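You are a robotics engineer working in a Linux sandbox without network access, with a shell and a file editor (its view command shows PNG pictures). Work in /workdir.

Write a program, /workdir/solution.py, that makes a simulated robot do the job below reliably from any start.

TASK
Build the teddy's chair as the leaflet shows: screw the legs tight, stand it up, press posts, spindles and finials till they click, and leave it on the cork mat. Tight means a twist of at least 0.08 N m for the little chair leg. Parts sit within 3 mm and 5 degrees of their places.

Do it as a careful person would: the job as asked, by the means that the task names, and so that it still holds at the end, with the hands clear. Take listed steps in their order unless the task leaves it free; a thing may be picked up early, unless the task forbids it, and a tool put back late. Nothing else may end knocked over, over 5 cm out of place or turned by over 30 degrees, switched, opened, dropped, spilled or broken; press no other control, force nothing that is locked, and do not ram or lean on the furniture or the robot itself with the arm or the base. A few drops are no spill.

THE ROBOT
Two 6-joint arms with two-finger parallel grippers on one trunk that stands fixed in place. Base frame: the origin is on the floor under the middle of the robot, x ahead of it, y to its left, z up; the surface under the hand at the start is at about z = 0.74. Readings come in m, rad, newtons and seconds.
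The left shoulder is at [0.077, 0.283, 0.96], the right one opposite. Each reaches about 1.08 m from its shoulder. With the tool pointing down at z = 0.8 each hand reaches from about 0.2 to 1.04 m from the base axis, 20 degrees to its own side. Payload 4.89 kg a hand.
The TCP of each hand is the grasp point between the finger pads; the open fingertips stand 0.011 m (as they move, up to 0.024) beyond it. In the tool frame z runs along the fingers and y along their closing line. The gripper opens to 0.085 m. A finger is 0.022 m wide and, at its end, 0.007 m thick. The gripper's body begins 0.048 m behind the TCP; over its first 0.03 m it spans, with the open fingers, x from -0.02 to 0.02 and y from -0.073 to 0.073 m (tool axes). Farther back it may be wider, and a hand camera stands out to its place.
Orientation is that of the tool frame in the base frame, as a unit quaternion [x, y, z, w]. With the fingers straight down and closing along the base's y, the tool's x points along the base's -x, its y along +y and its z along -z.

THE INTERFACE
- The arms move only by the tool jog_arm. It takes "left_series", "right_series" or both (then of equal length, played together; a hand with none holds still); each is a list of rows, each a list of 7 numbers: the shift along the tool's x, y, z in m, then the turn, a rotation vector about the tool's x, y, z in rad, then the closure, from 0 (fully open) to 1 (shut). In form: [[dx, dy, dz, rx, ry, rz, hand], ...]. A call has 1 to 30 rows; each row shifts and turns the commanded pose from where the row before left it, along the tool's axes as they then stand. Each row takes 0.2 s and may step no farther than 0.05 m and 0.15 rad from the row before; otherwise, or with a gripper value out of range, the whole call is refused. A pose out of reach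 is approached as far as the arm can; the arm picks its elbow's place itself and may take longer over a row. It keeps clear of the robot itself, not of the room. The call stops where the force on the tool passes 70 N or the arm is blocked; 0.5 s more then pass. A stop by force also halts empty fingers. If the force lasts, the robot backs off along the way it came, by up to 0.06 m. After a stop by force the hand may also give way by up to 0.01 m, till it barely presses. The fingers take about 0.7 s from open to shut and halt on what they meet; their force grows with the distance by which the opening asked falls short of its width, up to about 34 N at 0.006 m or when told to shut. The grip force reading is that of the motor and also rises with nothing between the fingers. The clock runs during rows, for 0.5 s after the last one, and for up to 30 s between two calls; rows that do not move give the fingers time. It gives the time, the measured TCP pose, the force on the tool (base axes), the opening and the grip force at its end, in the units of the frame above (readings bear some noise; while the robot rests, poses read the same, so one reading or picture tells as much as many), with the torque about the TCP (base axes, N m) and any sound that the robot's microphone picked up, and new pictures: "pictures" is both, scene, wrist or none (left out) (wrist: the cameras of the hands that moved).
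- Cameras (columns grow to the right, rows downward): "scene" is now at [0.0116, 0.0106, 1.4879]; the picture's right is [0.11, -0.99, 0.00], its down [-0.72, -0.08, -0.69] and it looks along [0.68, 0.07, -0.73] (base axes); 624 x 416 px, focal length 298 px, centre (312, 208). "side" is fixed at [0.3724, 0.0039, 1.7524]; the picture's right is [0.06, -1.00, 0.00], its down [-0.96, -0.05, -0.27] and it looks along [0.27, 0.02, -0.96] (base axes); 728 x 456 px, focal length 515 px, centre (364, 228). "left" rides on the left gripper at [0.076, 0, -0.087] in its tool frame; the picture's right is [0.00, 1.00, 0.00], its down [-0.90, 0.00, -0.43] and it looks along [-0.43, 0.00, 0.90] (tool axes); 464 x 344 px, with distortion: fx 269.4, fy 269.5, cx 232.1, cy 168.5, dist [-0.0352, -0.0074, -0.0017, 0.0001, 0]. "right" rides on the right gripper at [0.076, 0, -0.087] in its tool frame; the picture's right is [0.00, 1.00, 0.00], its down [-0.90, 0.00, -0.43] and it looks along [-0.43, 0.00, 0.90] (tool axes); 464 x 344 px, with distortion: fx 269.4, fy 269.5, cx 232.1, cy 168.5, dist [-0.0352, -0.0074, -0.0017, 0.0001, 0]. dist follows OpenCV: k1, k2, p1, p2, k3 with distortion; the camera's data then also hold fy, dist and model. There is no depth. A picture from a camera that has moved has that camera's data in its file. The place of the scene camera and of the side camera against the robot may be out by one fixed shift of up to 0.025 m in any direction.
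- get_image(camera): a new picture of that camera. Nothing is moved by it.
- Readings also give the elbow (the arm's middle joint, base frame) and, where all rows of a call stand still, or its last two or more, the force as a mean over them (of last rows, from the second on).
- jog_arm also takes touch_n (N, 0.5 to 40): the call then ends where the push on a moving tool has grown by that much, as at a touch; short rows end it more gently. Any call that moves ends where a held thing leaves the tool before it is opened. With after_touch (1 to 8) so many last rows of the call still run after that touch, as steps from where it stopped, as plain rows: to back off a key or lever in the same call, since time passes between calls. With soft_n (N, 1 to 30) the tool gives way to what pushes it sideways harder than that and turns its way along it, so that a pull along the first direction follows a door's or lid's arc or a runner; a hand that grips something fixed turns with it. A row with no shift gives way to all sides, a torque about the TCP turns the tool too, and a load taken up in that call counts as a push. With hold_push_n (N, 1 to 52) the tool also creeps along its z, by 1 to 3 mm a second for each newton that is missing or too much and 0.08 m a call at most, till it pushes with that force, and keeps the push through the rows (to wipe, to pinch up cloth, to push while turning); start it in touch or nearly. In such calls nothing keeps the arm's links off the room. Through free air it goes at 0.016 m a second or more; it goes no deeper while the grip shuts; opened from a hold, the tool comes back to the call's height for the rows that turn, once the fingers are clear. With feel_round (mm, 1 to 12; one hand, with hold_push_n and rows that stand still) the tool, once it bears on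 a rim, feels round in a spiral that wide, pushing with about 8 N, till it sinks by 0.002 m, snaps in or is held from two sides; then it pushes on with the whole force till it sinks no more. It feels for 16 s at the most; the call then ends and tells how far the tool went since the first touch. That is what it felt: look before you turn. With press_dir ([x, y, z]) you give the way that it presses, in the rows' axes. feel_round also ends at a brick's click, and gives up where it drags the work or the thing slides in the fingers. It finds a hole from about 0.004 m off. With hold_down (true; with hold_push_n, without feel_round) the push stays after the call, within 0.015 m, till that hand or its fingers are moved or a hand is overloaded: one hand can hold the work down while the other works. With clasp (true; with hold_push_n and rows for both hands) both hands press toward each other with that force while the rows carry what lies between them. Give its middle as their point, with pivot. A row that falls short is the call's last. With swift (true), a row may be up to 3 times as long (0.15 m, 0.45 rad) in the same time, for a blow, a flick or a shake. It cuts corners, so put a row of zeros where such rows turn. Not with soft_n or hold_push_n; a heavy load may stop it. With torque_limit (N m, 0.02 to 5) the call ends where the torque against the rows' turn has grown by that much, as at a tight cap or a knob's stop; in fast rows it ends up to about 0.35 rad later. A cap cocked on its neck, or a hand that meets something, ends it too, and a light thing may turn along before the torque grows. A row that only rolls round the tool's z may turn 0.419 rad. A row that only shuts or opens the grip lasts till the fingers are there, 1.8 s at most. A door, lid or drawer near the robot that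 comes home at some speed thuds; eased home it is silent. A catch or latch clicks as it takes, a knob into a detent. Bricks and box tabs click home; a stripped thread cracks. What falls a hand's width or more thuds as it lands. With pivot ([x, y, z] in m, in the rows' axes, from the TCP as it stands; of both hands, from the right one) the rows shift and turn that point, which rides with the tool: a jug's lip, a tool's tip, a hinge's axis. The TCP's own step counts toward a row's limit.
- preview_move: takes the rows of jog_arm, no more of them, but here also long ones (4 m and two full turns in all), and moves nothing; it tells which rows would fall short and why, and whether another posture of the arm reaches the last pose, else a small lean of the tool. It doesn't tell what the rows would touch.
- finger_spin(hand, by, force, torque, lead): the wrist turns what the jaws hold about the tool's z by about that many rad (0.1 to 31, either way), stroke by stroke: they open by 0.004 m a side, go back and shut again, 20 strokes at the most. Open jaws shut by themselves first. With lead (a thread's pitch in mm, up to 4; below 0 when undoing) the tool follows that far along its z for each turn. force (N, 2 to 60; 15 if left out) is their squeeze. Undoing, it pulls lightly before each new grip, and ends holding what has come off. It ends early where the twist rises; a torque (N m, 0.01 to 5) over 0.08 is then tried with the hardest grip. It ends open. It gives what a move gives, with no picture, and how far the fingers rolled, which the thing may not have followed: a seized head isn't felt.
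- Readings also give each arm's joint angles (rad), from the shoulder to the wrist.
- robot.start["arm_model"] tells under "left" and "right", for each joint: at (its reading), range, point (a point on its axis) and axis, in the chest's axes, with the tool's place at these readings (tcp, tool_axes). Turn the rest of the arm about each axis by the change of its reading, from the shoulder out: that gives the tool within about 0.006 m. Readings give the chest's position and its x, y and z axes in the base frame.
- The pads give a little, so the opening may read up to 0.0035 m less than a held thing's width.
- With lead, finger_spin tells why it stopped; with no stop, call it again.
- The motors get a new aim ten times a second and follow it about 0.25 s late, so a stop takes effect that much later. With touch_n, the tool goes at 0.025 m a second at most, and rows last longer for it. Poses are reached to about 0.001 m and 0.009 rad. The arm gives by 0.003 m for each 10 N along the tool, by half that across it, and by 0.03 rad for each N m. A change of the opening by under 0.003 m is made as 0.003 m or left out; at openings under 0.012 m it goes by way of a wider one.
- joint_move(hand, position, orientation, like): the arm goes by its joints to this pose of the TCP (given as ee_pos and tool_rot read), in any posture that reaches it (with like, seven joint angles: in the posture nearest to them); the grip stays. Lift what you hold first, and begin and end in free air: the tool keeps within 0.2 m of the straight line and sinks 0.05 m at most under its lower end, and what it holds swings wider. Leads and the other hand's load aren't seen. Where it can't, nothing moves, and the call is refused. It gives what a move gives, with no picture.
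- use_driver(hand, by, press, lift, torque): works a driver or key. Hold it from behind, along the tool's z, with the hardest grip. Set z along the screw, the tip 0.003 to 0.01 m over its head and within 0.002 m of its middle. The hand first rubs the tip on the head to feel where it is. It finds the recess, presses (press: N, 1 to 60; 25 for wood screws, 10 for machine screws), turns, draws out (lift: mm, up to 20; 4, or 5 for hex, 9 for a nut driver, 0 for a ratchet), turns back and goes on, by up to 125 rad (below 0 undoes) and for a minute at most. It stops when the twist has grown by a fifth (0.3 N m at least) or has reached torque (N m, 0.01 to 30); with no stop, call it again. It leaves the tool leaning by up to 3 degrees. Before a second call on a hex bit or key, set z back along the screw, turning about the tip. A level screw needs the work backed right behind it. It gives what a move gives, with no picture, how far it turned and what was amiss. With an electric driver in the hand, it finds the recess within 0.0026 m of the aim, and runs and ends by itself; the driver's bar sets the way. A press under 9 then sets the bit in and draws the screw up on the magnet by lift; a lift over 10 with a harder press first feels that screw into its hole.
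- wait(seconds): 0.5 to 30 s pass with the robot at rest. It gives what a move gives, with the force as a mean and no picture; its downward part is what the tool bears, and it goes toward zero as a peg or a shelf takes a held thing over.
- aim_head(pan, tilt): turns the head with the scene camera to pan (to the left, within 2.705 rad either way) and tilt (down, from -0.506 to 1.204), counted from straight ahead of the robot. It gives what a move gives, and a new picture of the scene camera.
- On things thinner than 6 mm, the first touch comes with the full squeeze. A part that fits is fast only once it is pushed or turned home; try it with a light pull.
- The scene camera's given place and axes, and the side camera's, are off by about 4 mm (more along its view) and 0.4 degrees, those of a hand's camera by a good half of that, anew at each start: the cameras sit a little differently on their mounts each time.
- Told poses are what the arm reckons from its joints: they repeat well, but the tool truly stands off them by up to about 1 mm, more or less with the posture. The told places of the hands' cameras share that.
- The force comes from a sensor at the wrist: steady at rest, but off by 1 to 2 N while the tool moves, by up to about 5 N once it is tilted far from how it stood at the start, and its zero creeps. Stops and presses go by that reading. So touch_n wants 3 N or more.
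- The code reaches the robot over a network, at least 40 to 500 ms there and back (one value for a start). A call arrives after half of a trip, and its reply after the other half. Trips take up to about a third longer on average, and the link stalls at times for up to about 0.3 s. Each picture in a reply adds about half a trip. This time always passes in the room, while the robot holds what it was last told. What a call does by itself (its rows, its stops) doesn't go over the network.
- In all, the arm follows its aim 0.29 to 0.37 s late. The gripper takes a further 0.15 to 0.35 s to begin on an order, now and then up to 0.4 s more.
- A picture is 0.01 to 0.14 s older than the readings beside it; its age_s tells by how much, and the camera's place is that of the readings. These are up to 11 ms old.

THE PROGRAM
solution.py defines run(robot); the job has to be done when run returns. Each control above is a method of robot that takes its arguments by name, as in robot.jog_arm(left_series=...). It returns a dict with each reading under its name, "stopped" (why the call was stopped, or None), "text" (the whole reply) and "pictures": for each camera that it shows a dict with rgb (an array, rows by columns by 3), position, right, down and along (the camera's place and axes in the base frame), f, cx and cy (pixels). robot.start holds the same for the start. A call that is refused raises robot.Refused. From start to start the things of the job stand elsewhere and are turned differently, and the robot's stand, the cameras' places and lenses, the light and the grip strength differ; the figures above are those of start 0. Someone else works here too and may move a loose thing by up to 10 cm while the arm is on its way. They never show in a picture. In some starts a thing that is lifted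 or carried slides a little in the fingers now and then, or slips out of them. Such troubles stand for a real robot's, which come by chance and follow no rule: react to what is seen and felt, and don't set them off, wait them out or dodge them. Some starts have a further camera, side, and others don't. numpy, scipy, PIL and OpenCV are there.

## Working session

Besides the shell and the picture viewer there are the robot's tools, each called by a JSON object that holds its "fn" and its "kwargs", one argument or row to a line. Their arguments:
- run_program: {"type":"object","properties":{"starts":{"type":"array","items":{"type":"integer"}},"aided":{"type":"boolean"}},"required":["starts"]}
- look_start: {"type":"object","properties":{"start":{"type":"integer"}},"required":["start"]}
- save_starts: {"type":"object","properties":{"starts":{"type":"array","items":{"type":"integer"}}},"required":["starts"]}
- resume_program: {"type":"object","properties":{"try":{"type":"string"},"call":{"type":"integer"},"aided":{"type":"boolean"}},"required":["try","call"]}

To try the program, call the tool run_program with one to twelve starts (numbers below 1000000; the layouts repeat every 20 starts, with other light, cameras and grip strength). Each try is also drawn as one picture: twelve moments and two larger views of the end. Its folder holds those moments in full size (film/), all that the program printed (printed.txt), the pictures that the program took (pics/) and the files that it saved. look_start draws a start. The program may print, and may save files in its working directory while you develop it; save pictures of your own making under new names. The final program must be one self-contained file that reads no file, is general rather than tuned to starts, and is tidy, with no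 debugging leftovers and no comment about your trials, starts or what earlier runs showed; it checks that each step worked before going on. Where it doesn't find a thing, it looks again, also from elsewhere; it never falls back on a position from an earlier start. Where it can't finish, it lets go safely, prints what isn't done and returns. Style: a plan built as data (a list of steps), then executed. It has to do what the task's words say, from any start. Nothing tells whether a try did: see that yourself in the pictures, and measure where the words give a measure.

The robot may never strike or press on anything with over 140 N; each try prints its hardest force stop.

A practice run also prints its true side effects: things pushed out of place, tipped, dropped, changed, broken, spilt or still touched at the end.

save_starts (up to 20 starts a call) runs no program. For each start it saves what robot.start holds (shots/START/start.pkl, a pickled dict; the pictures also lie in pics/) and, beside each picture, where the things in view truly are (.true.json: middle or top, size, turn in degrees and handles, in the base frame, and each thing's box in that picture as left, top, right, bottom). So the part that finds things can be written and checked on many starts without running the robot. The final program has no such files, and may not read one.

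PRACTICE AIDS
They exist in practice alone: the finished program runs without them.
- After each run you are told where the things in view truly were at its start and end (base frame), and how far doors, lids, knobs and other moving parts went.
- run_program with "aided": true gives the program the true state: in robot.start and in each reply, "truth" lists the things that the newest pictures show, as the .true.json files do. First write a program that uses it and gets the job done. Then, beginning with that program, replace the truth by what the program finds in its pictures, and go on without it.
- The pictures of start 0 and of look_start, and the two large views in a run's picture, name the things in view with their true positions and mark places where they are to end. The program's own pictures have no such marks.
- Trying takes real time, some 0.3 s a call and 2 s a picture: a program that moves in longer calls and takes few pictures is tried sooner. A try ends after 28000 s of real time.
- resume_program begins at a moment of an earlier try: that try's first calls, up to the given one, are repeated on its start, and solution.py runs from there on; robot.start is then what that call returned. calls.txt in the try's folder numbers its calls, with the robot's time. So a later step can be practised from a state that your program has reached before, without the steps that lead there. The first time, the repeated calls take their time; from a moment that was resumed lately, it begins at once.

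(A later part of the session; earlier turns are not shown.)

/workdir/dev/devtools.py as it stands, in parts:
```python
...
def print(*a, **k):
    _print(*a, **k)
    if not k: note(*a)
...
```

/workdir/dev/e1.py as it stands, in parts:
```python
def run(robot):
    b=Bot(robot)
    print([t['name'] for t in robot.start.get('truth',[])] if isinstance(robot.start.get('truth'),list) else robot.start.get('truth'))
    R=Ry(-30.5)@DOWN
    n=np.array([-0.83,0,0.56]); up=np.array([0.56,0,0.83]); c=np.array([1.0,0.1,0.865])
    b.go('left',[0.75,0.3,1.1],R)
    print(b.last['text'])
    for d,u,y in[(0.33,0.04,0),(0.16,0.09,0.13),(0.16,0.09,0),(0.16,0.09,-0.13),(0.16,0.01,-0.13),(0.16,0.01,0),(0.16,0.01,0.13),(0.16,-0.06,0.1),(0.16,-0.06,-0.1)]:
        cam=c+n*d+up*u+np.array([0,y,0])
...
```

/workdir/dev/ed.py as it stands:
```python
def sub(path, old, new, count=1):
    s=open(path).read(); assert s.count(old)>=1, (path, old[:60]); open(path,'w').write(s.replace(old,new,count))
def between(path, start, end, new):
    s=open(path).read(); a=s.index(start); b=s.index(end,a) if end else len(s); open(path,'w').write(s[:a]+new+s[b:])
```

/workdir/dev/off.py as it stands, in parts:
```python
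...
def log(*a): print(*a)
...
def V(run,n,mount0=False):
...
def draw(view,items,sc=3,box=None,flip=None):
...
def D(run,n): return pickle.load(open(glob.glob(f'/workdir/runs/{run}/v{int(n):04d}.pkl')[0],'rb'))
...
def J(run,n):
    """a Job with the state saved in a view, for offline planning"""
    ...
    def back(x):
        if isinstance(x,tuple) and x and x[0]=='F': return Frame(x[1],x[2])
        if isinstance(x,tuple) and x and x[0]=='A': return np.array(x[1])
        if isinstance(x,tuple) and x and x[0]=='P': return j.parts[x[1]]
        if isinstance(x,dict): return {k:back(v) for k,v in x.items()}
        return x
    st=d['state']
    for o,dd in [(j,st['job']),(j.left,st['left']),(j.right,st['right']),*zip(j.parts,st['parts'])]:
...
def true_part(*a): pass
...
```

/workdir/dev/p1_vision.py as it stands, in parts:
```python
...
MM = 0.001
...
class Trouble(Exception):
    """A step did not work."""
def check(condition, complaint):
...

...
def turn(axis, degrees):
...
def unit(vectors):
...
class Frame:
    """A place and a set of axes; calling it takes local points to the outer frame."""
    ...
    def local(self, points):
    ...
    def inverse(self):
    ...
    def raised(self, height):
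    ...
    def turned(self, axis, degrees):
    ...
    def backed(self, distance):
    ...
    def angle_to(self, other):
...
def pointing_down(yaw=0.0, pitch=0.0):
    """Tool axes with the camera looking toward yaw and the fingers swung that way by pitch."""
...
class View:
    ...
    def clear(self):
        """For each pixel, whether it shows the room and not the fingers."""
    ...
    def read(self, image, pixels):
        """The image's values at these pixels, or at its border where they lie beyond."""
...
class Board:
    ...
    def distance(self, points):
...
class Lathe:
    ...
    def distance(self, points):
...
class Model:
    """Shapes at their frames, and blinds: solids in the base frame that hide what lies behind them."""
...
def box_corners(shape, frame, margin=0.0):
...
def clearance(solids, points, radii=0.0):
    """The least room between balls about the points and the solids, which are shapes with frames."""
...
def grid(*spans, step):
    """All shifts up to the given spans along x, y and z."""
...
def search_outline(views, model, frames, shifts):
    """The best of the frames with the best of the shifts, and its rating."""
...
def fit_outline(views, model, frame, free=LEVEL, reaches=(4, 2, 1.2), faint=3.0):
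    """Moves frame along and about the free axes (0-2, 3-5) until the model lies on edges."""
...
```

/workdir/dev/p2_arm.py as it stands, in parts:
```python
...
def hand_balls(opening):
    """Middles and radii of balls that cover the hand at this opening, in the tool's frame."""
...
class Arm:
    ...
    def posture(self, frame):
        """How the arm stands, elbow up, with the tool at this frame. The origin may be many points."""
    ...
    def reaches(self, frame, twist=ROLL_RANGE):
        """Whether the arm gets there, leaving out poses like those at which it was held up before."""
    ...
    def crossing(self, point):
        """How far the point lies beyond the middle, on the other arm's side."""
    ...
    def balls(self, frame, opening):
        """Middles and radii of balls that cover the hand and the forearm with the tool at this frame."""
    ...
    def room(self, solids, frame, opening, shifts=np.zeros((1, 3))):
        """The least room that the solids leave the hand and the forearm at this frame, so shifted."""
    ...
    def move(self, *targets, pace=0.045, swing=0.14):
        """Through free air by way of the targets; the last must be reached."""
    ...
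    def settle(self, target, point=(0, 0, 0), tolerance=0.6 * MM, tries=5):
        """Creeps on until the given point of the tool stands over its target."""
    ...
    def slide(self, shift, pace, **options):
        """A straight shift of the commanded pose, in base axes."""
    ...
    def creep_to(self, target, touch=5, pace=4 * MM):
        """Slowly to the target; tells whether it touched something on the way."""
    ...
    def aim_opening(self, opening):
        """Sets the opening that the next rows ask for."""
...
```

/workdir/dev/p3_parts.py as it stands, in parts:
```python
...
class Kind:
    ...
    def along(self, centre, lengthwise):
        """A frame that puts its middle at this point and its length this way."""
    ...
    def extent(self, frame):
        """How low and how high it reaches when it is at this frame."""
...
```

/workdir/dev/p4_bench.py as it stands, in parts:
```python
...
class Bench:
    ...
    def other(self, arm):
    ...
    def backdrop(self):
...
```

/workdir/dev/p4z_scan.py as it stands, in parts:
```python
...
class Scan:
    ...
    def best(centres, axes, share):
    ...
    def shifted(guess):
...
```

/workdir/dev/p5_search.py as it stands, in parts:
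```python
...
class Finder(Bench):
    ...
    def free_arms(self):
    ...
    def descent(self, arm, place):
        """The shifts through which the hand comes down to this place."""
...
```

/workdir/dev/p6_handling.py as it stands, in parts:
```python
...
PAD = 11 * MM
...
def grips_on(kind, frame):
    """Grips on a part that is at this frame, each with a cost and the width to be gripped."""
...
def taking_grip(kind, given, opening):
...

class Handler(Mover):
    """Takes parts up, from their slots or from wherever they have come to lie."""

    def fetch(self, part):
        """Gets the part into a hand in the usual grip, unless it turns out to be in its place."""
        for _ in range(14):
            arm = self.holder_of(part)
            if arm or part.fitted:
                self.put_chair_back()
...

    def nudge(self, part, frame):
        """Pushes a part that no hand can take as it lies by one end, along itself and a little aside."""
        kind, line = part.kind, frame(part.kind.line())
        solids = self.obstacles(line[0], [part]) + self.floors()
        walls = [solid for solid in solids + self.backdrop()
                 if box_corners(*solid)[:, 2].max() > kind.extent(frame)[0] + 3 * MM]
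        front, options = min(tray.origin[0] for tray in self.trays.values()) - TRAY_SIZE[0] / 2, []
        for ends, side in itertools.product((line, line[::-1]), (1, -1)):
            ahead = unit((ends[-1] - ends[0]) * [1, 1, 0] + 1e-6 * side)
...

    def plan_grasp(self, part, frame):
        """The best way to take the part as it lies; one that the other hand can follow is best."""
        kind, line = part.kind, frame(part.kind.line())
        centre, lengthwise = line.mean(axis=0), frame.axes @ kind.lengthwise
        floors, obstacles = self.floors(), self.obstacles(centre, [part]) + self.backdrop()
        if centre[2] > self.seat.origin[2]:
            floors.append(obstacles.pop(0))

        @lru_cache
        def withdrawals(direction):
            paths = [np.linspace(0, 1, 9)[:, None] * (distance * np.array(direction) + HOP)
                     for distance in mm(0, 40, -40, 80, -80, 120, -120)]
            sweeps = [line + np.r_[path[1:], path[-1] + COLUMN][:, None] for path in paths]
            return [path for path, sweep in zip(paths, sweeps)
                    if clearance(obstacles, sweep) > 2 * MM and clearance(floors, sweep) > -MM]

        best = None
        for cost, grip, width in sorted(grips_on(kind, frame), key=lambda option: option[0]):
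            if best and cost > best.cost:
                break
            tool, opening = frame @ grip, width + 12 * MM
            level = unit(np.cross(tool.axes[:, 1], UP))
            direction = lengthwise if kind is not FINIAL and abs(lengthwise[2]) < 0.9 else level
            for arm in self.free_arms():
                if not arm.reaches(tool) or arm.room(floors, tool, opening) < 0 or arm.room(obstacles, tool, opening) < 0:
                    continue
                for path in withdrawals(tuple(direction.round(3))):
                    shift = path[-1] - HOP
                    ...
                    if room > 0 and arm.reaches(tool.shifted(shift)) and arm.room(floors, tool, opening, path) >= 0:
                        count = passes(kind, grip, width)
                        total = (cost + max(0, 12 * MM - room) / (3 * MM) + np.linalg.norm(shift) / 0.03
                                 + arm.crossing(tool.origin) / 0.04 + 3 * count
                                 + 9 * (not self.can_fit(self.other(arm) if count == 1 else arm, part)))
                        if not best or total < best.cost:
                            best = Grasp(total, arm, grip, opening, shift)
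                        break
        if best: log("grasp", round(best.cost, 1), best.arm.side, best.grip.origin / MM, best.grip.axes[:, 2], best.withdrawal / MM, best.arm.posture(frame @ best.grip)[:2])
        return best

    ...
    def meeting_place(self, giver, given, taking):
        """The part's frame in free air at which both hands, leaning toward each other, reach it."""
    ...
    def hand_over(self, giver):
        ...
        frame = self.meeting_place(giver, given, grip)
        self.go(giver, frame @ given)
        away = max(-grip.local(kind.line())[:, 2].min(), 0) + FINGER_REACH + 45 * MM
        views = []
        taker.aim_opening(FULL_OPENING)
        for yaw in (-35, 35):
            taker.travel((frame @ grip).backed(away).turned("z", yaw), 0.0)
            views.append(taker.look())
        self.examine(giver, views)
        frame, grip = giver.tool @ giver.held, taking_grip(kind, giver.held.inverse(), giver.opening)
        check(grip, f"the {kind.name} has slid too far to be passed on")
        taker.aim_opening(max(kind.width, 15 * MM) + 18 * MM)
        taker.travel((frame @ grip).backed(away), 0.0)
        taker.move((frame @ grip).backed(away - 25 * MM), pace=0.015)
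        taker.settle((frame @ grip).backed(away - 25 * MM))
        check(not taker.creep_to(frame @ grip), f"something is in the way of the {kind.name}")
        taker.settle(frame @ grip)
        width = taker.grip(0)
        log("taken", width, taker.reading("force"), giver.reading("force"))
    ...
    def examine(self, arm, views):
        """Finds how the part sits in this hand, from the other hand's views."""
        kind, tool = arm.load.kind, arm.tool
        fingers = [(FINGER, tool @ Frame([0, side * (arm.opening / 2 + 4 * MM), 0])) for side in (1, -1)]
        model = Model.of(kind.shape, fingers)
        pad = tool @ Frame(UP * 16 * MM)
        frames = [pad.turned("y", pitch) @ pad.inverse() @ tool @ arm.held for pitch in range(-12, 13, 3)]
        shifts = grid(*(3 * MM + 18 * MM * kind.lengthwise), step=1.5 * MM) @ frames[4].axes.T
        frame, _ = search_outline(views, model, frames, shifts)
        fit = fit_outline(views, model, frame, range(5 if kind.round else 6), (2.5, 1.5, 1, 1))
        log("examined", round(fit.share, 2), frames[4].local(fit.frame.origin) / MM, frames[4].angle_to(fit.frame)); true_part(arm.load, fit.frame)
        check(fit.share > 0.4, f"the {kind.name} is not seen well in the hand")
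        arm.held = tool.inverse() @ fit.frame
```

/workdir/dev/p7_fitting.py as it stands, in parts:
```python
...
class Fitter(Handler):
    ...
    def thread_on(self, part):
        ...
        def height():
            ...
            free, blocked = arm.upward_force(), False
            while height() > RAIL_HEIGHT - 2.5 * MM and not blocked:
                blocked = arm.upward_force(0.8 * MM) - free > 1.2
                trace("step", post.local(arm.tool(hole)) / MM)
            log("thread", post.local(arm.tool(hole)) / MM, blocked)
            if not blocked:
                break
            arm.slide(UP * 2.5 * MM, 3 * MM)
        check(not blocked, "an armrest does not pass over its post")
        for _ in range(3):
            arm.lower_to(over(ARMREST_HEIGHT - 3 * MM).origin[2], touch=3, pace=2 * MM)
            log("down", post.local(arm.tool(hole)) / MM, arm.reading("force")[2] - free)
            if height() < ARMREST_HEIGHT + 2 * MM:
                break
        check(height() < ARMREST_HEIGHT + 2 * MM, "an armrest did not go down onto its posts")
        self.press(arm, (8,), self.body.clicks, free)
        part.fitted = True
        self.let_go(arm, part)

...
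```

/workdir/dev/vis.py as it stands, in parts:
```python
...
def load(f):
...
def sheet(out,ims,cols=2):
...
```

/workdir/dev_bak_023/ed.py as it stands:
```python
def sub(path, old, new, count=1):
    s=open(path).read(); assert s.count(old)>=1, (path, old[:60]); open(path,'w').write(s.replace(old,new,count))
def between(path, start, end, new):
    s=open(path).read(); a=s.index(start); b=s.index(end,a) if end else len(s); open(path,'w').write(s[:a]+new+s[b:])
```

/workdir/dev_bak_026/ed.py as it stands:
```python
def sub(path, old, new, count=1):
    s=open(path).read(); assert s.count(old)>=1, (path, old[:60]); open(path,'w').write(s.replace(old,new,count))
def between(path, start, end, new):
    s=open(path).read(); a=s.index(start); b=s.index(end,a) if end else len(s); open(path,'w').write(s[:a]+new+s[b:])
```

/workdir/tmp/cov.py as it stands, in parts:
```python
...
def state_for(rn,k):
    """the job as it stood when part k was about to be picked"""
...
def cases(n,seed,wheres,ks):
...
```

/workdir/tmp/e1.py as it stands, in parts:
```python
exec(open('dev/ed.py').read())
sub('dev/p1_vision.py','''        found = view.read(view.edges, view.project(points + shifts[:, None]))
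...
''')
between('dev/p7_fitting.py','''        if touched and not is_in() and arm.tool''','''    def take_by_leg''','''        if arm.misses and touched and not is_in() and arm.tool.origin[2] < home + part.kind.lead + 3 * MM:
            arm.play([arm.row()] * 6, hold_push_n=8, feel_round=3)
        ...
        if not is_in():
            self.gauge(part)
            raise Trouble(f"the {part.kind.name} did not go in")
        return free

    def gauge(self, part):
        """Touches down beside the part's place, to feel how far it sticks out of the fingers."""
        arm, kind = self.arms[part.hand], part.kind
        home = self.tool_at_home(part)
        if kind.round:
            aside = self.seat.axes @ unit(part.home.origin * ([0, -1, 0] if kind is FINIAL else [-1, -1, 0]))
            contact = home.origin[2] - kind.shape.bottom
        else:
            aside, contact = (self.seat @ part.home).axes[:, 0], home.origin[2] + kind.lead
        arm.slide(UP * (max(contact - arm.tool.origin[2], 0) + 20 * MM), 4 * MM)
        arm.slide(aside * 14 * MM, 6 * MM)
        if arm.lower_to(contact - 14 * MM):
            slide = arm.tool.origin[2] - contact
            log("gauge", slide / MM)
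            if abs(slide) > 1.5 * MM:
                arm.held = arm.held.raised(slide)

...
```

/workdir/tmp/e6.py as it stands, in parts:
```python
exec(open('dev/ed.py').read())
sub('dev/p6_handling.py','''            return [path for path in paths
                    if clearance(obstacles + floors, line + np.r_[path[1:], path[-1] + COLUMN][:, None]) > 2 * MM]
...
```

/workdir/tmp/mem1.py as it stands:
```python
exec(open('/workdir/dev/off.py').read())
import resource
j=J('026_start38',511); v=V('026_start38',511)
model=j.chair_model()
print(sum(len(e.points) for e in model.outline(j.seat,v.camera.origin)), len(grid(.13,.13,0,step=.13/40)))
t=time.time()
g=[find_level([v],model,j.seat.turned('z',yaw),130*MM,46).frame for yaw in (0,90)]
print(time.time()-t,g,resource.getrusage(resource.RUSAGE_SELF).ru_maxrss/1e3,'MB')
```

```bash
cd /workdir && sed -i 's/if arm.lower_to(contact - 14 \* MM):/if arm.lower_to(home.origin[2] - 12 * MM):/' tmp/e1.py && cat >> tmp/e1.py <<'E'
sub('dev/p7_fitting.py','''        check(not blocked, "an armrest does not pass over its post")
        for _ in range(3):''','''        for _ in range(0 if blocked else 3):''')
sub('dev/p7_fitting.py','''        check(height() < ARMREST_HEIGHT + 2 * MM, "an armrest did not go down onto its posts")
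''','''        else:
            self.gauge(part)
            raise Trouble("an armrest did not go down onto its posts")
''')
between('dev/p6_handling.py','''        frames = [pad.turned("y", pitch)''','''        check(fit.share > 0.4, f"the {kind.name} is not seen well in the hand")''','''        shifts, fits = grid(*(3 * MM + 0.35 * kind.length * kind.lengthwise), step=1.5 * MM), []
        for swing in (12, 90):
            frames = [pad.turned("y", pitch) @ pad.inverse() @ tool @ arm.held for pitch in range(-swing, swing + 1, 3)]
            found = [search_outline(views, model, [frame], shifts @ frame.axes.T) for frame in frames]
            frame, _ = max(found, key=lambda pair: pair[1])
            fits.append(fit_outline(views, model, frame, range(5 if kind.round else 6), (2.5, 1.5, 1, 1)))
            if fits[-1].share > 0.6:
                break
        fit = max(fits, key=lambda found: found.share)
        log("examined", [round(f.share, 2) for f in fits], (tool @ arm.held).local(fit.frame.origin) / MM, (tool @ arm.held).angle_to(fit.frame)); true_part(arm.load, fit.frame)
''')
E
python3 tmp/e1.py && python3 tmp/mem1.py && cat > tmp/x1.py <<'E'
exec(open('/workdir/dev/off.py').read())
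ims=[]
for run,ns in (('026_start44',(483,485)),('026_start35',(141,143)),('026_start35',(151,153)),('026_start35',(209,211)),('026_start44',(329,331))):
    j=J(run,ns[1]); views=[V(run,n) for n in ns]; d=D(run,ns[1])
    giver=j.other(j.arms[views[0].side])
    print(run,ns,giver.side,giver.load.kind.name)
E
ls runs/026_start35/v01[345]* runs/026_start44/v03[23]*
```

```text
615 6561
40.6280677318573 [[757.5 -27.2 887. ] mm, yaw 154.69, tilt 0.00, [747.8 -35.8 887. ] mm, yaw -114.10, tilt 0.00] 140.812 MB
runs/026_start35/v0141.pkl
runs/026_start35/v0143.pkl
runs/026_start35/v0151.pkl
runs/026_start35/v0153.pkl
runs/026_start44/v0329.pkl
runs/026_start44/v0331.pkl
```

```bash
cd /workdir && cat > tmp/x1.py <<'E'
exec(open('/workdir/dev/off.py').read())
ims=[]
for run,ns,op in (('026_start44',(483,485),0.0088),('026_start35',(141,143),0.013),('026_start35',(151,153),0.013),('026_start44',(329,331),0.0164)):
    j=J(run,ns[1]); views=[V(run,n) for n in ns]
    giver=j.other(j.arms[views[0].side]); kind=giver.load.kind; given=giver.held.inverse()
    j.body.readings[giver.side+'_gripper_width']=op
    tool=j.meeting_place(giver,given,taking_grip(kind,given,op))@given
    j.body.readings[giver.side+'_ee_pos']=tool.origin; j.body.readings[giver.side+'_tool_rot']=Rotation.from_matrix(tool.axes).as_quat()
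    t=time.time(); before=tool@giver.held
    try: j.examine(giver,views)
    except Trouble as e: print(e)
    print(run,ns,giver.side,kind.name,time.time()-t, taking_grip(kind,giver.held.inverse(),op))
    ims+=[draw(v,[(Model.of(kind.shape),before,(255,0,0)),(Model.of(kind.shape),tool@giver.held)],sc=1) for v in views]
sheet('tmp/a.png',ims,4)
E
python3 tmp/x1.py
```

```text
Traceback (most recent call last):
  File "/workdir/tmp/x1.py", line 4, in <module>
    j=J(run,ns[1]); views=[V(run,n) for n in ns]
                           ~^^^^^^^
  File "<string>", line 11, in V
IndexError: list index out of range
```

View /workdir/tmp/a.png

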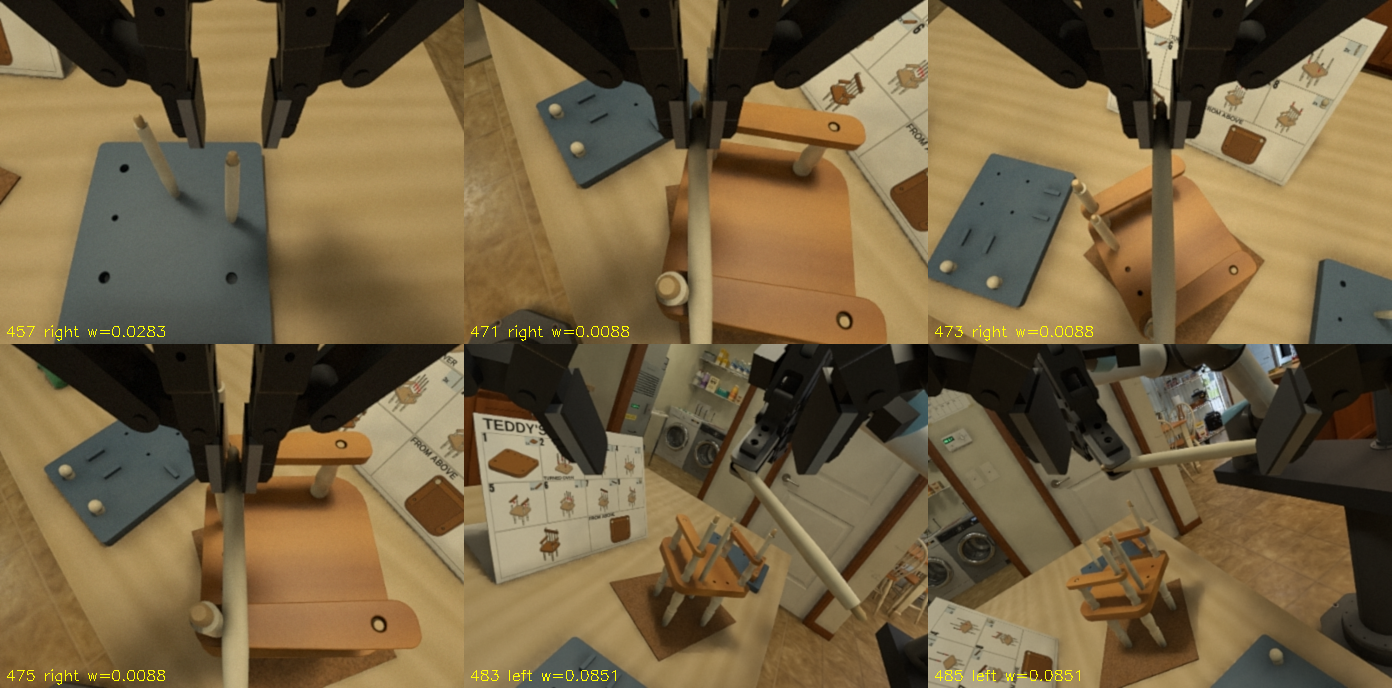

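```bash
cd /workdir && sed -i 's/for run,ns/for rn,ns/; s/J(run,/J(rn,/; s/V(run,/V(rn,/; s/print(run,/print(rn,/' tmp/x1.py && python3 tmp/x1.py
```

```text
Traceback (most recent call last):
  File "/workdir/tmp/x1.py", line 7, in <module>
    tool=j.meeting_place(giver,given,taking_grip(kind,given,op))@given
         ~~~~~~~~~~~~~~~^^^^^^^^^^^^^^^^^^^^^^^^^^^^^^^^^^^^^^^^
  File "<string>", line 929, in meeting_place
  File "<string>", line 626, in reaches
  File "<string>", line 626, in <genexpr>
AttributeError: 'tuple' object has no attribute 'at_height'
```

View /workdir/tmp/a.png

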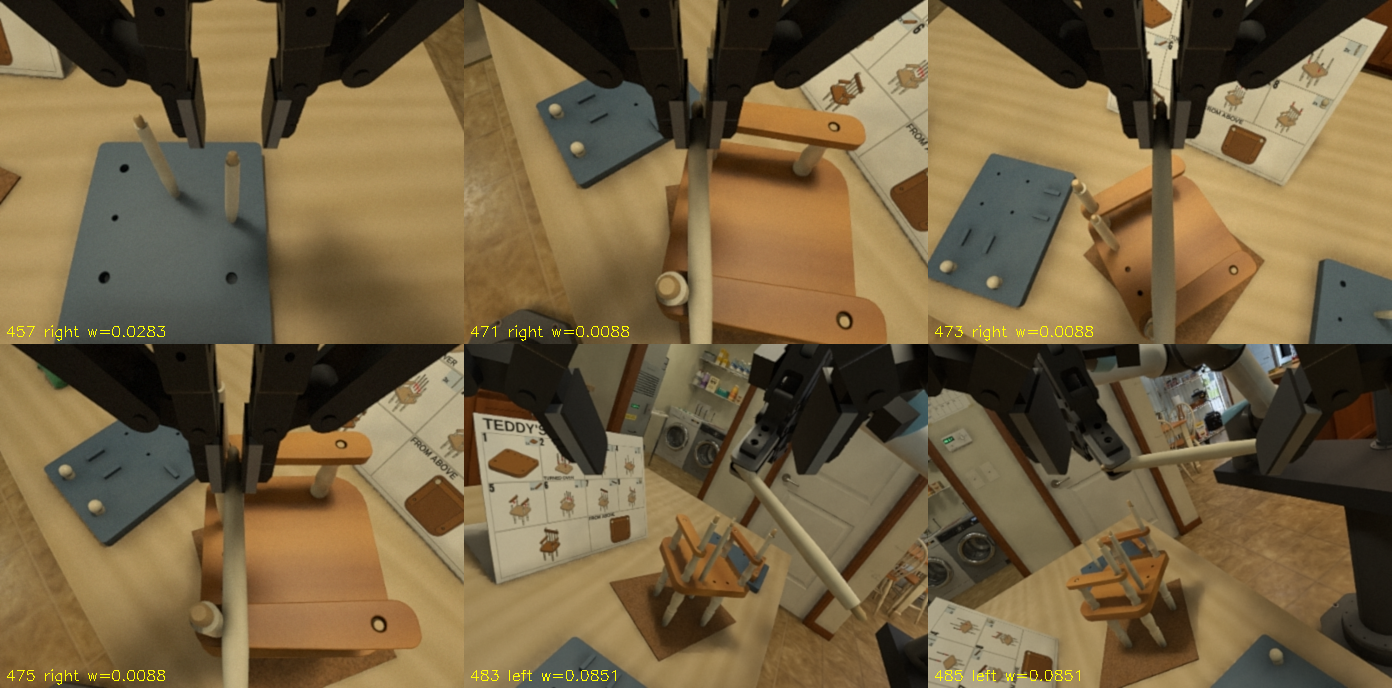

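```bash
cd /workdir && python3 - <<'E'
exec(open('dev/ed.py').read())
sub('dev/off.py',"        if isinstance(x,dict): return {k:back(v) for k,v in x.items()}\n","        if isinstance(x,dict): return {k:back(v) for k,v in x.items()}\n        if isinstance(x,list): return [back(v) for v in x]\n")
E
python3 tmp/x1.py
```

```text
examined [np.float64(0.32), np.float64(0.89)] [110.07   1.63  19.66] 65.88071489967197
026_start44 (483, 485) right spindle 2.760974168777466 [  0. -12.  10.] mm, yaw 90.01, tilt 90.00
examined [np.float64(0.35), np.float64(0.87)] [-48.84  -2.99  -0.56] 24.301620608630273
026_start35 (141, 143) left leg 3.276116371154785 [  0. -12.  10.] mm, yaw 90.00, tilt 90.00
examined [np.float64(0.3), np.float64(0.91)] [-47.47  -2.99  -0.11] 24.16588687129078
026_start35 (151, 153) left leg 3.521527051925659 [  0. -12.  10.] mm, yaw 90.00, tilt 90.00
examined [np.float64(0.73)] [ 0.61 -0.18  1.22] 0.38501666174019483
026_start44 (329, 331) right short post 0.26227569580078125 [ 0.  0. 42.] mm, yaw 180.00, tilt 180.00
```

View /workdir/tmp/a.png

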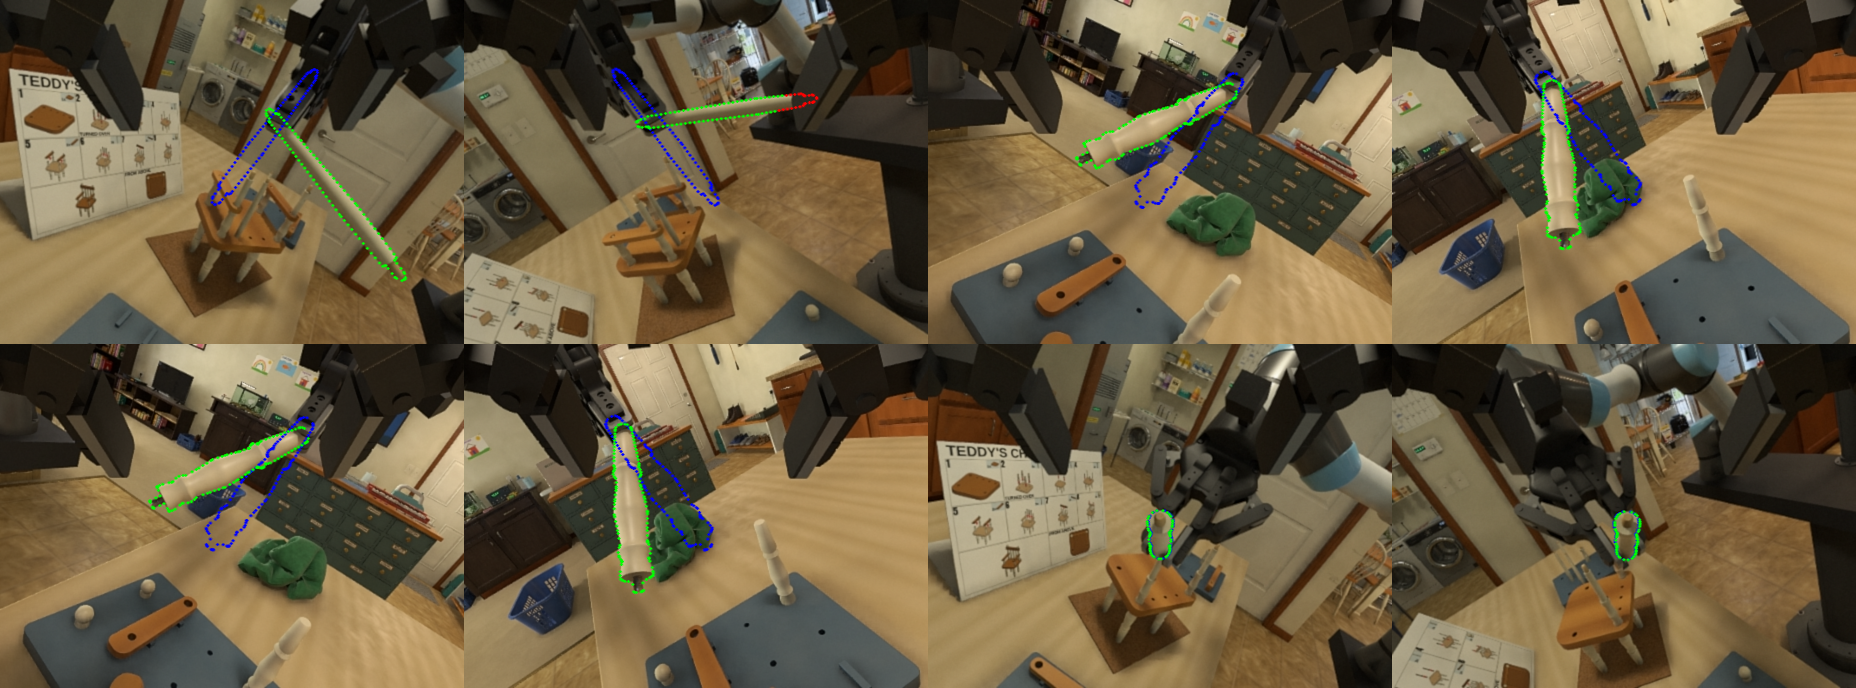

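```bash
cd /workdir && python3 - <<'E'
exec(open('dev/ed.py').read())
sub('dev/p6_handling.py','''        self.examine(giver, views)
''','''        self.examine(giver, views)
        check(given.angle_to(giver.held.inverse()) < 15, f"the {kind.name} has swung round in the fingers")
''')
E
cat > tmp/dbg2.py <<'E'
exec(open('/workdir/tmp/cov.py').read().split("if __name__")[0])
def why(rn,k,c,d):
    j=state_for(rn,k); part=j.parts[k]; kind=part.kind
    frame=kind.along(j.seat(mm(*c)),j.seat.axes@unit(np.array(d,float))); part.stray=frame
    line=frame(kind.line()); centre=line.mean(0)
    print(rn,k,'seat',j.seat,'ends',j.seat.local(line[[0,-1]])/MM)
    floors,obstacles=j.floors(),j.obstacles(centre,[part])+j.backdrop(); floors.append(obstacles.pop(0))
    out=[]
    for cost,grip,width in grips_on(kind,frame):
        tool=frame@grip; o=width+12*MM
        for arm in j.free_arms():
            p=arm.posture(tool)
            if abs(p.twist)<ROLL_RANGE and p.spare>8*MM and arm.room(floors,tool,o)>=0:
                P,R=arm.balls(tool,o)
                ds=np.array([s.distance(f.local(P))-R for s,f in obstacles]); a,b=np.unravel_index(ds.argmin(),ds.shape)
                out.append((ds.min()/MM,arm.side,j.seat.local(tool.backed(-FINGER_REACH).origin)/MM,tool.axes[:,2]@j.seat.axes,tool.local(P[b])/MM,j.seat.local(P[b])/MM))
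    out.sort(key=lambda x:-x[0])
    print(len(out))
    for x in out[:60:6]: print('  ',round(x[0],1),x[1],'tip',x[2].round(),'z',x[3],'ball',x[4].round(),'at',x[5].round())
why('023_start25',10,(-17,41,6),(0.91,-0.42,0))
why('023_start27',10,(5,38,6),(0.98,0.21,0))
why('023_start25',12,(16,27,6),(-0.98,-0.19,0))
E
python3 tmp/dbg2.py
```

```text
023_start25 10 seat [736.7   6.8 887. ] mm, yaw 159.73, tilt 0.00 ends [[-83.05  71.49   6.  ]
 [ 49.05  10.51   6.  ]]
344
   -0.6 right tip [-56.  59.  11.] z [ 0.64 -0.3  -0.71] ball [ 11. -19.  24.] at [-41.  73.  19.]
   -2.1 right tip [-56.  59.   8.] z [ 0.45 -0.21 -0.87] ball [ 11. -19.  24.] at [-39.  72.  14.]
   -3.4 left tip [25. 22. 14.] z [-0.88  0.4  -0.26] ball [-16.  61. -58.] at [ 67. -66.  50.]
   -4.0 right tip [-9. 37.  2.] z [-0. -0. -1.] ball [-16.  53. -44.] at [28. 78. 70.]
   -4.9 right tip [-63.  62.   3.] z [-0. -0. -1.] ball [ 16. -15. -14.] at [-42.  69.  41.]
   -5.3 left tip [14. 27.  2.] z [-0. -0. -1.] ball [ 16. -53. -44.] at [51. 68. 70.]
   -5.3 left tip [14. 27.  3.] z [-0. -0. -1.] ball [-16.  53. -44.] at [51. 68. 71.]
   -7.5 right tip [-16.  40.  14.] z [-0.88  0.4  -0.26] ball [ 16.  53. -44.] at [62. 63. 47.]
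   -7.6 right tip [17. 25.  5.] z [ 0.23 -0.11 -0.97] ball [-16. -32. -44.] at [ 1. 68. 66.]
   -7.6 right tip [-12.  39.   5.] z [-0.23  0.11 -0.97] ball [-16.  53. -44.] at [40. 73. 66.]
023_start27 10 seat [751. -18. 887.] mm, yaw 160.89, tilt 0.00 ends [[-66.14  22.76   6.  ]
 [ 76.14  53.24   6.  ]]
300
   -3.0 left tip [14. 40.  3.] z [ 0. -0. -1.] ball [ 16.  42. -44.] at [-10.  78.  71.]
   -7.6 left tip [42. 46.  5.] z [ 0.25  0.05 -0.97] ball [ 16.  32. -44.] at [ 3. 70. 66.]
   -8.0 right tip [46. 47.  8.] z [ 0.49  0.1  -0.87] ball [-16.  15. -32.] at [29. 58. 64.]
   -8.1 right tip [-19.  33.   6.] z [-0.25 -0.05 -0.97] ball [ 16.  25. -32.] at [-25.  57.  64.]
   -8.5 right tip [-21.  32.  14.] z [-0.94 -0.2  -0.26] ball [  -0.    0. -105.] at [101.  58.  47.]
   -9.0 right tip [22. 42.  9.] z [ 0.49  0.1  -0.87] ball [ 16. -25. -32.] at [ 3. 63. 65.]
   -9.3 left tip [51. 48.  8.] z [-0.49 -0.1  -0.87] ball [  0. -13.   6.] at [57. 63. 23.]
   -9.4 left tip [50. 48. 11.] z [-0.69 -0.15 -0.71] ball [  0. -13.   6.] at [60. 63. 24.]
   -9.5 left tip [-23.  32.  13.] z [-0.94 -0.2  -0.26] ball [  -0.    0. -105.] at [99. 58. 46.]
   -9.6 left tip [50. 48.  9.] z [-0.49 -0.1  -0.87] ball [ 16.  15. -32.] at [61. 65. 65.]
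023_start25 12 seat [737.3   6.9 887. ] mm, yaw 159.88, tilt 0.00 ends [[ 87.42  40.85   6.  ]
 [-55.42  13.15   6.  ]]
320
   -2.5 right tip [56. 35. 13.] z [-0.95 -0.18 -0.26] ball [ 0. 20. 15.] at [61. 56. 15.]
   -2.6 right tip [59. 35. 13.] z [-0.85 -0.16 -0.5 ] ball [ 9. 22.  6.] at [65. 59. 29.]
   -3.0 left tip [ 7. 25.  3.] z [-0.  0. -1.] ball [-16.  45. -32.] at [14. 73. 59.]
   -4.0 left tip [ 7. 25.  2.] z [-0.  0. -1.] ball [-16. -32. -44.] at [-15.  53.  70.]
   -4.5 left tip [43. 32. 14.] z [-0.95 -0.18 -0.26] ball [  9. -22.   6.] at [58. 58. 10.]
   -4.5 left tip [58. 35. 10.] z [-0.69 -0.13 -0.71] ball [ 9. 22.  6.] at [60. 58. 29.]
   -5.7 right tip [44. 32. 13.] z [-0.85 -0.16 -0.5 ] ball [-16. -25. -14.] at [64. 62. 45.]
   -7.5 left tip [-37.  17.   3.] z [-0.  0. -1.] ball [-16.  45. -32.] at [-30.  64.  59.]
   -7.5 left tip [-37.  17.   2.] z [-0.  0. -1.] ball [ 16. -45. -32.] at [-30.  64.  58.]
   -7.6 left tip [-41.  16.   5.] z [-0.25 -0.05 -0.97] ball [ 16. -42. -44.] at [-16.  64.  66.]
```

```bash
cd /workdir && cat > tmp/e2.py <<'E'
exec(open('dev/ed.py').read())
sub('dev/p6_handling.py','''class Handler(Mover):''','''def shoves(kind, frame):
    """Ways to shove a part: the point of its skin to push at, the direction, how far, and where it then lies."""
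    centre, lengthwise = frame(kind.shape.centre), frame.axes @ kind.lengthwise
    if kind is FINIAL or abs(lengthwise[2]) > 0.9:
        contacts = [(0.0, turn("z", yaw)[:, 0]) for yaw in range(0, 360, 45)]
    else:
        ahead = unit(lengthwise * [1, 1, 0])
        contacts = [(-0.5, ahead), (0.5, -ahead)]
        contacts += itertools.product((-0.45, -0.25, 0, 0.25, 0.45), np.outer((1, -1), np.cross(UP, ahead)))
    for (share, way), distance in itertools.product(contacts, mm(18, 40)):
        lever = share * kind.length * lengthwise
        moment, inertia = np.cross(lever, way)[2], kind.length ** 2 / 12
        impulse = distance / (inertia + moment ** 2)
        axes = turn("z", np.degrees(impulse * moment)) @ frame.axes
        after = Frame(centre + impulse * inertia * way - axes @ kind.shape.centre, axes)
        yield centre + lever - way * kind.girth * (abs(share) < 0.5), way, distance, after


class Handler(Mover):''')
between('dev/p6_handling.py','''    def nudge(self''','''    def plan_grasp''','''    def pusher(self, solids, point, way, distance):
        """A cost, a hand, its frame and its shift with which the shut fingers push this point so far that way."""
        heading = np.degrees(np.arctan2(way[1], way[0]))
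        for pitch, run_up, yaw, arm in itertools.product((0, 20, -20, 40, -40, 60), mm(17, 50), range(0, 360, 30),
                                                         self.free_arms()):
            axes = pointing_down(heading + yaw, pitch)
            tool = Frame(point - run_up * way + UP * (PAD * abs(axes[2, 0]) - 2.5 * MM), axes).backed(FINGER_REACH)
            push = (run_up + distance - 9 * MM) * way
            if (arm.reaches(tool) and arm.reaches(tool.shifted(push)) and arm.crossing(tool.origin) < 0.1
                    and all(arm.room(solids, tool, 0.0, path) >= 0 for path in (
                        push[None], 0 * push[None], np.linspace(0 * push, push, 6), self.descent(arm, tool)))):
                return abs(pitch) / 15 + run_up / 0.03, arm, tool, push
        return None

    def plan_nudge(self, part, frame):
        """The push after which the part can best be taken, or at least lies more in the open."""
        kind, line = part.kind, frame(part.kind.line())
        solids = self.obstacles(line[0], [part]) + self.floors() + self.backdrop()
        walls = [solid for solid in solids if box_corners(*solid)[:, 2].max() > kind.extent(frame)[0] + 3 * MM]
        front, options = min(tray.origin[0] for tray in self.trays.values()) - TRAY_SIZE[0] / 2, []
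        for point, way, distance, after in shoves(kind, frame):
            pusher = self.pusher(solids, point, way, distance)
            if pusher:
                ending = after(kind.line())
                grasp = self.plan_grasp(part, after, 14)
                jams = clearance(walls, np.linspace(line, ending, 4)) < min(clearance(walls, line), kind.girth) - 2 * MM
                falls = clearance(solids, ending.mean(axis=0) - UP * (kind.girth + 15 * MM)) > 12 * MM
                room = np.mean([min(clearance(walls, point), 40 * MM) for point in ending])
                cost = (grasp.cost if grasp else 30) + 20 * jams + 12 * falls - room / (5 * MM)
                options.append((cost + pusher[0] + max(front - ending[:, 0].min(), 0) / (3 * MM), *pusher[1:]))
                trace("shove", (point - line.mean(axis=0)) @ self.seat.axes / MM, way @ self.seat.axes, distance, grasp and grasp.cost, jams, falls, room / MM, pusher[0], options[-1][0])
        check(options, f"the {kind.name} lies where no hand gets at it")
        return min(options, key=lambda option: option[0])

    def nudge(self, part, frame):
        """Pushes a part that no hand can take as it lies."""
        cost, arm, tool, push = self.plan_nudge(part, frame)
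        log("nudge", round(cost, 1), arm.side, tool, push / MM)
        arm.aim_opening(0.0)
        self.go(arm, tool.raised(45 * MM))
        arm.settle(tool.raised(45 * MM), tolerance=MM)
        for each in self.arms.values():
            each.dead_ends.append(tool)
        part.lost = True
        if arm.creep_to(tool, touch=3.5, pace=2.5 * MM):
            arm.slide(UP * 2 * MM, 2 * MM)
        arm.slide(push, 2.5 * MM, touch_n=8)
        arm.move(tool.raised(3 * MM), tool.raised(45 * MM), pace=8 * MM)

''')
sub('dev/p6_handling.py','''    def plan_grasp(self, part, frame):
        """The best way to take the part as it lies; one that the other hand can follow is best."""''','''    def plan_grasp(self, part, frame, limit=np.inf):
        """The best way, of those that cost less than limit, to take the part as it lies."""''')
sub('dev/p6_handling.py','''            if best and cost > best.cost:
                break''','''            if cost > (best.cost if best else limit):
                break''')
sub('dev/p6_handling.py','mm(0, 40, -40, 80, -80, 120, -120)','mm(0, 40, -40, 80, -80, 120, -120, 160, -160)')
sub('dev/p6_handling.py','''        if best: log("grasp"''','''        if best and limit > 99: log("grasp"''')
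E
python3 tmp/e2.py && cat > tmp/cov2.py <<'E'
exec(open('/workdir/tmp/cov.py').read().split("if __name__")[0])
n,seed=int(sys.argv[1]),int(sys.argv[2]); wheres=sys.argv[3].split(','); ks=eval(sys.argv[4])
T=[]
for i,(rn,k,where,j,f) in enumerate(cases(n,seed,wheres,ks)):
    def trace(*a): T.append(a)
    part=j.parts[k]; kind=part.kind; t0=time.time(); part.stray=f; T.clear()
    g=j.plan_grasp(part,f)
    c=j.seat.local(f(kind.shape.centre))/MM; d=(f.axes@kind.lengthwise)@j.seat.axes
    msg=f'OK cost {g.cost:.1f} lean {180-(f@g.grip).tilt:.0f} wd {np.linalg.norm(g.withdrawal)/MM:.0f}' if g else 'NONE'
    t1=time.time()
    if not g:
        try:
            o=j.plan_nudge(part,f); b=min(T,key=lambda t:t[-1]); msg+=f' nudge {o[0]:.1f} of {len(T)} lean {180-o[2].tilt:.0f} at {b[1].round()} way {b[2].round(1)} {b[3]} grasp {b[4]} jams {b[5]} falls {b[6]}'
        except Trouble: msg+=' NO NUDGE'
    print(i,rn[-2:],k,kind.name,c.round(),d.round(2),f'{t1-t0:.0f}+{time.time()-t1:.0f}s',msg,flush=True)
E
(timeout 560 python3 tmp/cov2.py 16 1 seat "[10,11,12]" > tmp/c1.txt 2>&1 &) ; timeout 560 python3 tmp/cov2.py 16 2 seat "[13,14,15]" > tmp/c2.txt 2>&1; sleep 5; cat tmp/c1.txt tmp/c2.txt
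```

```text
0 25 11 spindle [  5. -24.   6.] [-0.36  0.93  0.  ] 9+108s NONE nudge 15.1 of 10 lean 20 at [-29.  59.  -0.] way [0.9 0.4 0. ] 0.04 grasp 20.77129932572999 jams False falls False
1 21 10 spindle [-59.  45.   6.] [0.98 0.19 0.  ] 29+0s OK cost 7.4 lean 0 wd 80
0 28 13 top rail [-29.  22.   9.] [-0.54 -0.84  0.  ] 4+0s OK cost 25.6 lean 75 wd 160
1 23 14 finial [-9. 24. 13.] [0. 0. 1.] 13+0s OK cost 16.0 lean 15 wd 0
2 32 15 finial [-14. -44.  13.] [0. 0. 1.] 10+0s OK cost 17.3 lean 15 wd 40
3 27 15 finial [-51. -55.  13.] [0. 0. 1.] 9+0s OK cost 17.2 lean 30 wd 40
4 25 15 finial [ 19. -13.   9.] [-0.82  0.58  0.  ] 3+10s NONE NO NUDGE
5 25 15 finial [51. 16.  9.] [ 1.   -0.06  0.  ] 3+11s NONE NO NUDGE
6 21 15 finial [43. 29. 13.] [0. 0. 1.] 8+11s NONE NO NUDGE
7 25 15 finial [52. 47. 13.] [0. 0. 1.] 8+11s NONE NO NUDGE
8 28 14 finial [-22. -52.  13.] [0. 0. 1.] 7+9s NONE NO NUDGE
9 28 14 finial [16. 30. 13.] [0. 0. 1.] 8+10s NONE NO NUDGE
10 25 14 finial [ 1. 61.  9.] [0.46 0.89 0.  ] 3+13s NONE nudge 26.9 of 2 lean 60 at [-3.  7. -0.] way [ 0.3 -0.9  0. ] 0.018000000000000002 grasp None jams False falls False
11 32 14 finial [-60. -29.   9.] [0.91 0.41 0.  ] 3+50s NONE nudge -2.7 of 13 lean 0 at [ 5.  6. -0.] way [-0.7 -0.8  0. ] 0.04 grasp 4.3825 jams False falls False
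12 21 13 top rail [-64.  46.   9.] [ 0.7  -0.72  0.  ] 1+0s OK cost 5.0 lean 0 wd 0
13 25 13 top rail [-59. -15.   9.] [ 0.71 -0.71  0.  ] 5+0s OK cost 10.6 lean 45 wd 40
14 32 14 finial [ 15. -30.   9.] [ 0.39 -0.92  0.  ] 2+7s NONE NO NUDGE
15 23 13 top rail [ 8. 38.  9.] [-0.28 -0.96  0.  ] 2+0s OK cost 17.7 lean 60 wd 160
```

```bash
cd /workdir && sleep 200; cat tmp/c1.txt; cat > tmp/prof.py <<'E'
exec(open('/workdir/tmp/cov.py').read().split("if __name__")[0])
import cProfile,pstats
rn,k,where,j,f=next(cases(1,1,['seat'],[10,11,12]))
part=j.parts[k]; part.stray=f
print(len(hand_balls(0.0)[0]),len(hand_balls(0.0244)[0]),len(list(grips_on(part.kind,f))))
cProfile.run('j.plan_grasp(part,f)','/tmp/p'); pstats.Stats('/tmp/p').sort_stats('cumtime').print_stats(14)
E
python3 tmp/prof.py | cut -c1-140
```

```text
0 25 11 spindle [  5. -24.   6.] [-0.36  0.93  0.  ] 9+108s NONE nudge 15.1 of 10 lean 20 at [-29.  59.  -0.] way [0.9 0.4 0. ] 0.04 grasp 20.77129932572999 jams False falls False
1 21 10 spindle [-59.  45.   6.] [0.98 0.19 0.  ] 29+0s OK cost 7.4 lean 0 wd 80
2 25 10 spindle [-29.  -2.   6.] [-0.35  0.94  0.  ] 9+88s NONE nudge 8.1 of 11 lean 20 at [-8. 36. -0.] way [-0.9 -0.3  0. ] 0.04 grasp 13.133951841229825 jams False falls False
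3 28 12 spindle [-26. -48.   6.] [-0.48  0.88  0.  ] 12+0s OK cost 15.3 lean 50 wd 120
4 23 12 spindle [-50.  17.   6.] [1.   0.01 0.  ] 6+0s OK cost 4.7 lean 0 wd 0
5 23 11 spindle [-76. -19.   6.] [-0.82  0.57  0.  ] 21+0s OK cost 9.1 lean 0 wd 40
6 23 10 spindle [37. 21.  6.] [0.7  0.72 0.  ] 7+105s NONE nudge 2.4 of 15 lean 0 at [-29. -23.  -0.] way [ 0.7 -0.7  0. ] 0.018000000000000002 grasp 7.689156540144385 jams False falls False
7 23 12 spindle [ 2. 49.  6.] [ 1.   -0.03  0.  ] 6+51s NONE nudge 28.0 of 8 lean 20 at [-73.   2.  -0.] way [ 1. -0.  0.] 0.018000000000000002 grasp None jams False falls False
8 25 12 spindle [ 37. -43.   6.] [0.07 1.   0.  ] 10+0s OK cost 12.1 lean 15 wd 120
293 369 6468
Fri Jan  1 15:35:48 2027    /tmp/p

         9274549 function calls (9272201 primitive calls) in 8.894 seconds

   Ordered by: cumulative time
   List reduced from 140 to 14 due to restriction <14>

   ncalls  tottime  percall  cumtime  percall filename:lineno(function)
        1    0.000    0.000    8.894    8.894 {built-in method builtins.exec}
        1    0.000    0.000    8.893    8.893 <string>:1(<module>)
        1    0.048    0.048    8.893    8.893 <string>:862(plan_grasp)
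     8595    0.041    0.000    6.987    0.001 <string>:650(room)
     8605    0.006    0.000    4.541    0.001 <string>:405(clearance)
    26473    0.018    0.000    4.538    0.000 {built-in method builtins.min}
    55986    0.124    0.000    4.520    0.000 <string>:407(<genexpr>)
    42633    0.763    0.000    3.590    0.000 <string>:306(distance)
    90030    0.403    0.000    2.854    0.000 <string>:255(box_distance)
     8595    0.124    0.000    2.414    0.000 <string>:640(balls)
   312453    2.164    0.000    2.164    0.000 {method 'reduce' of 'numpy.ufunc' objects}
    22025    0.329    0.000    2.137    0.000 <string>:606(posture)
```

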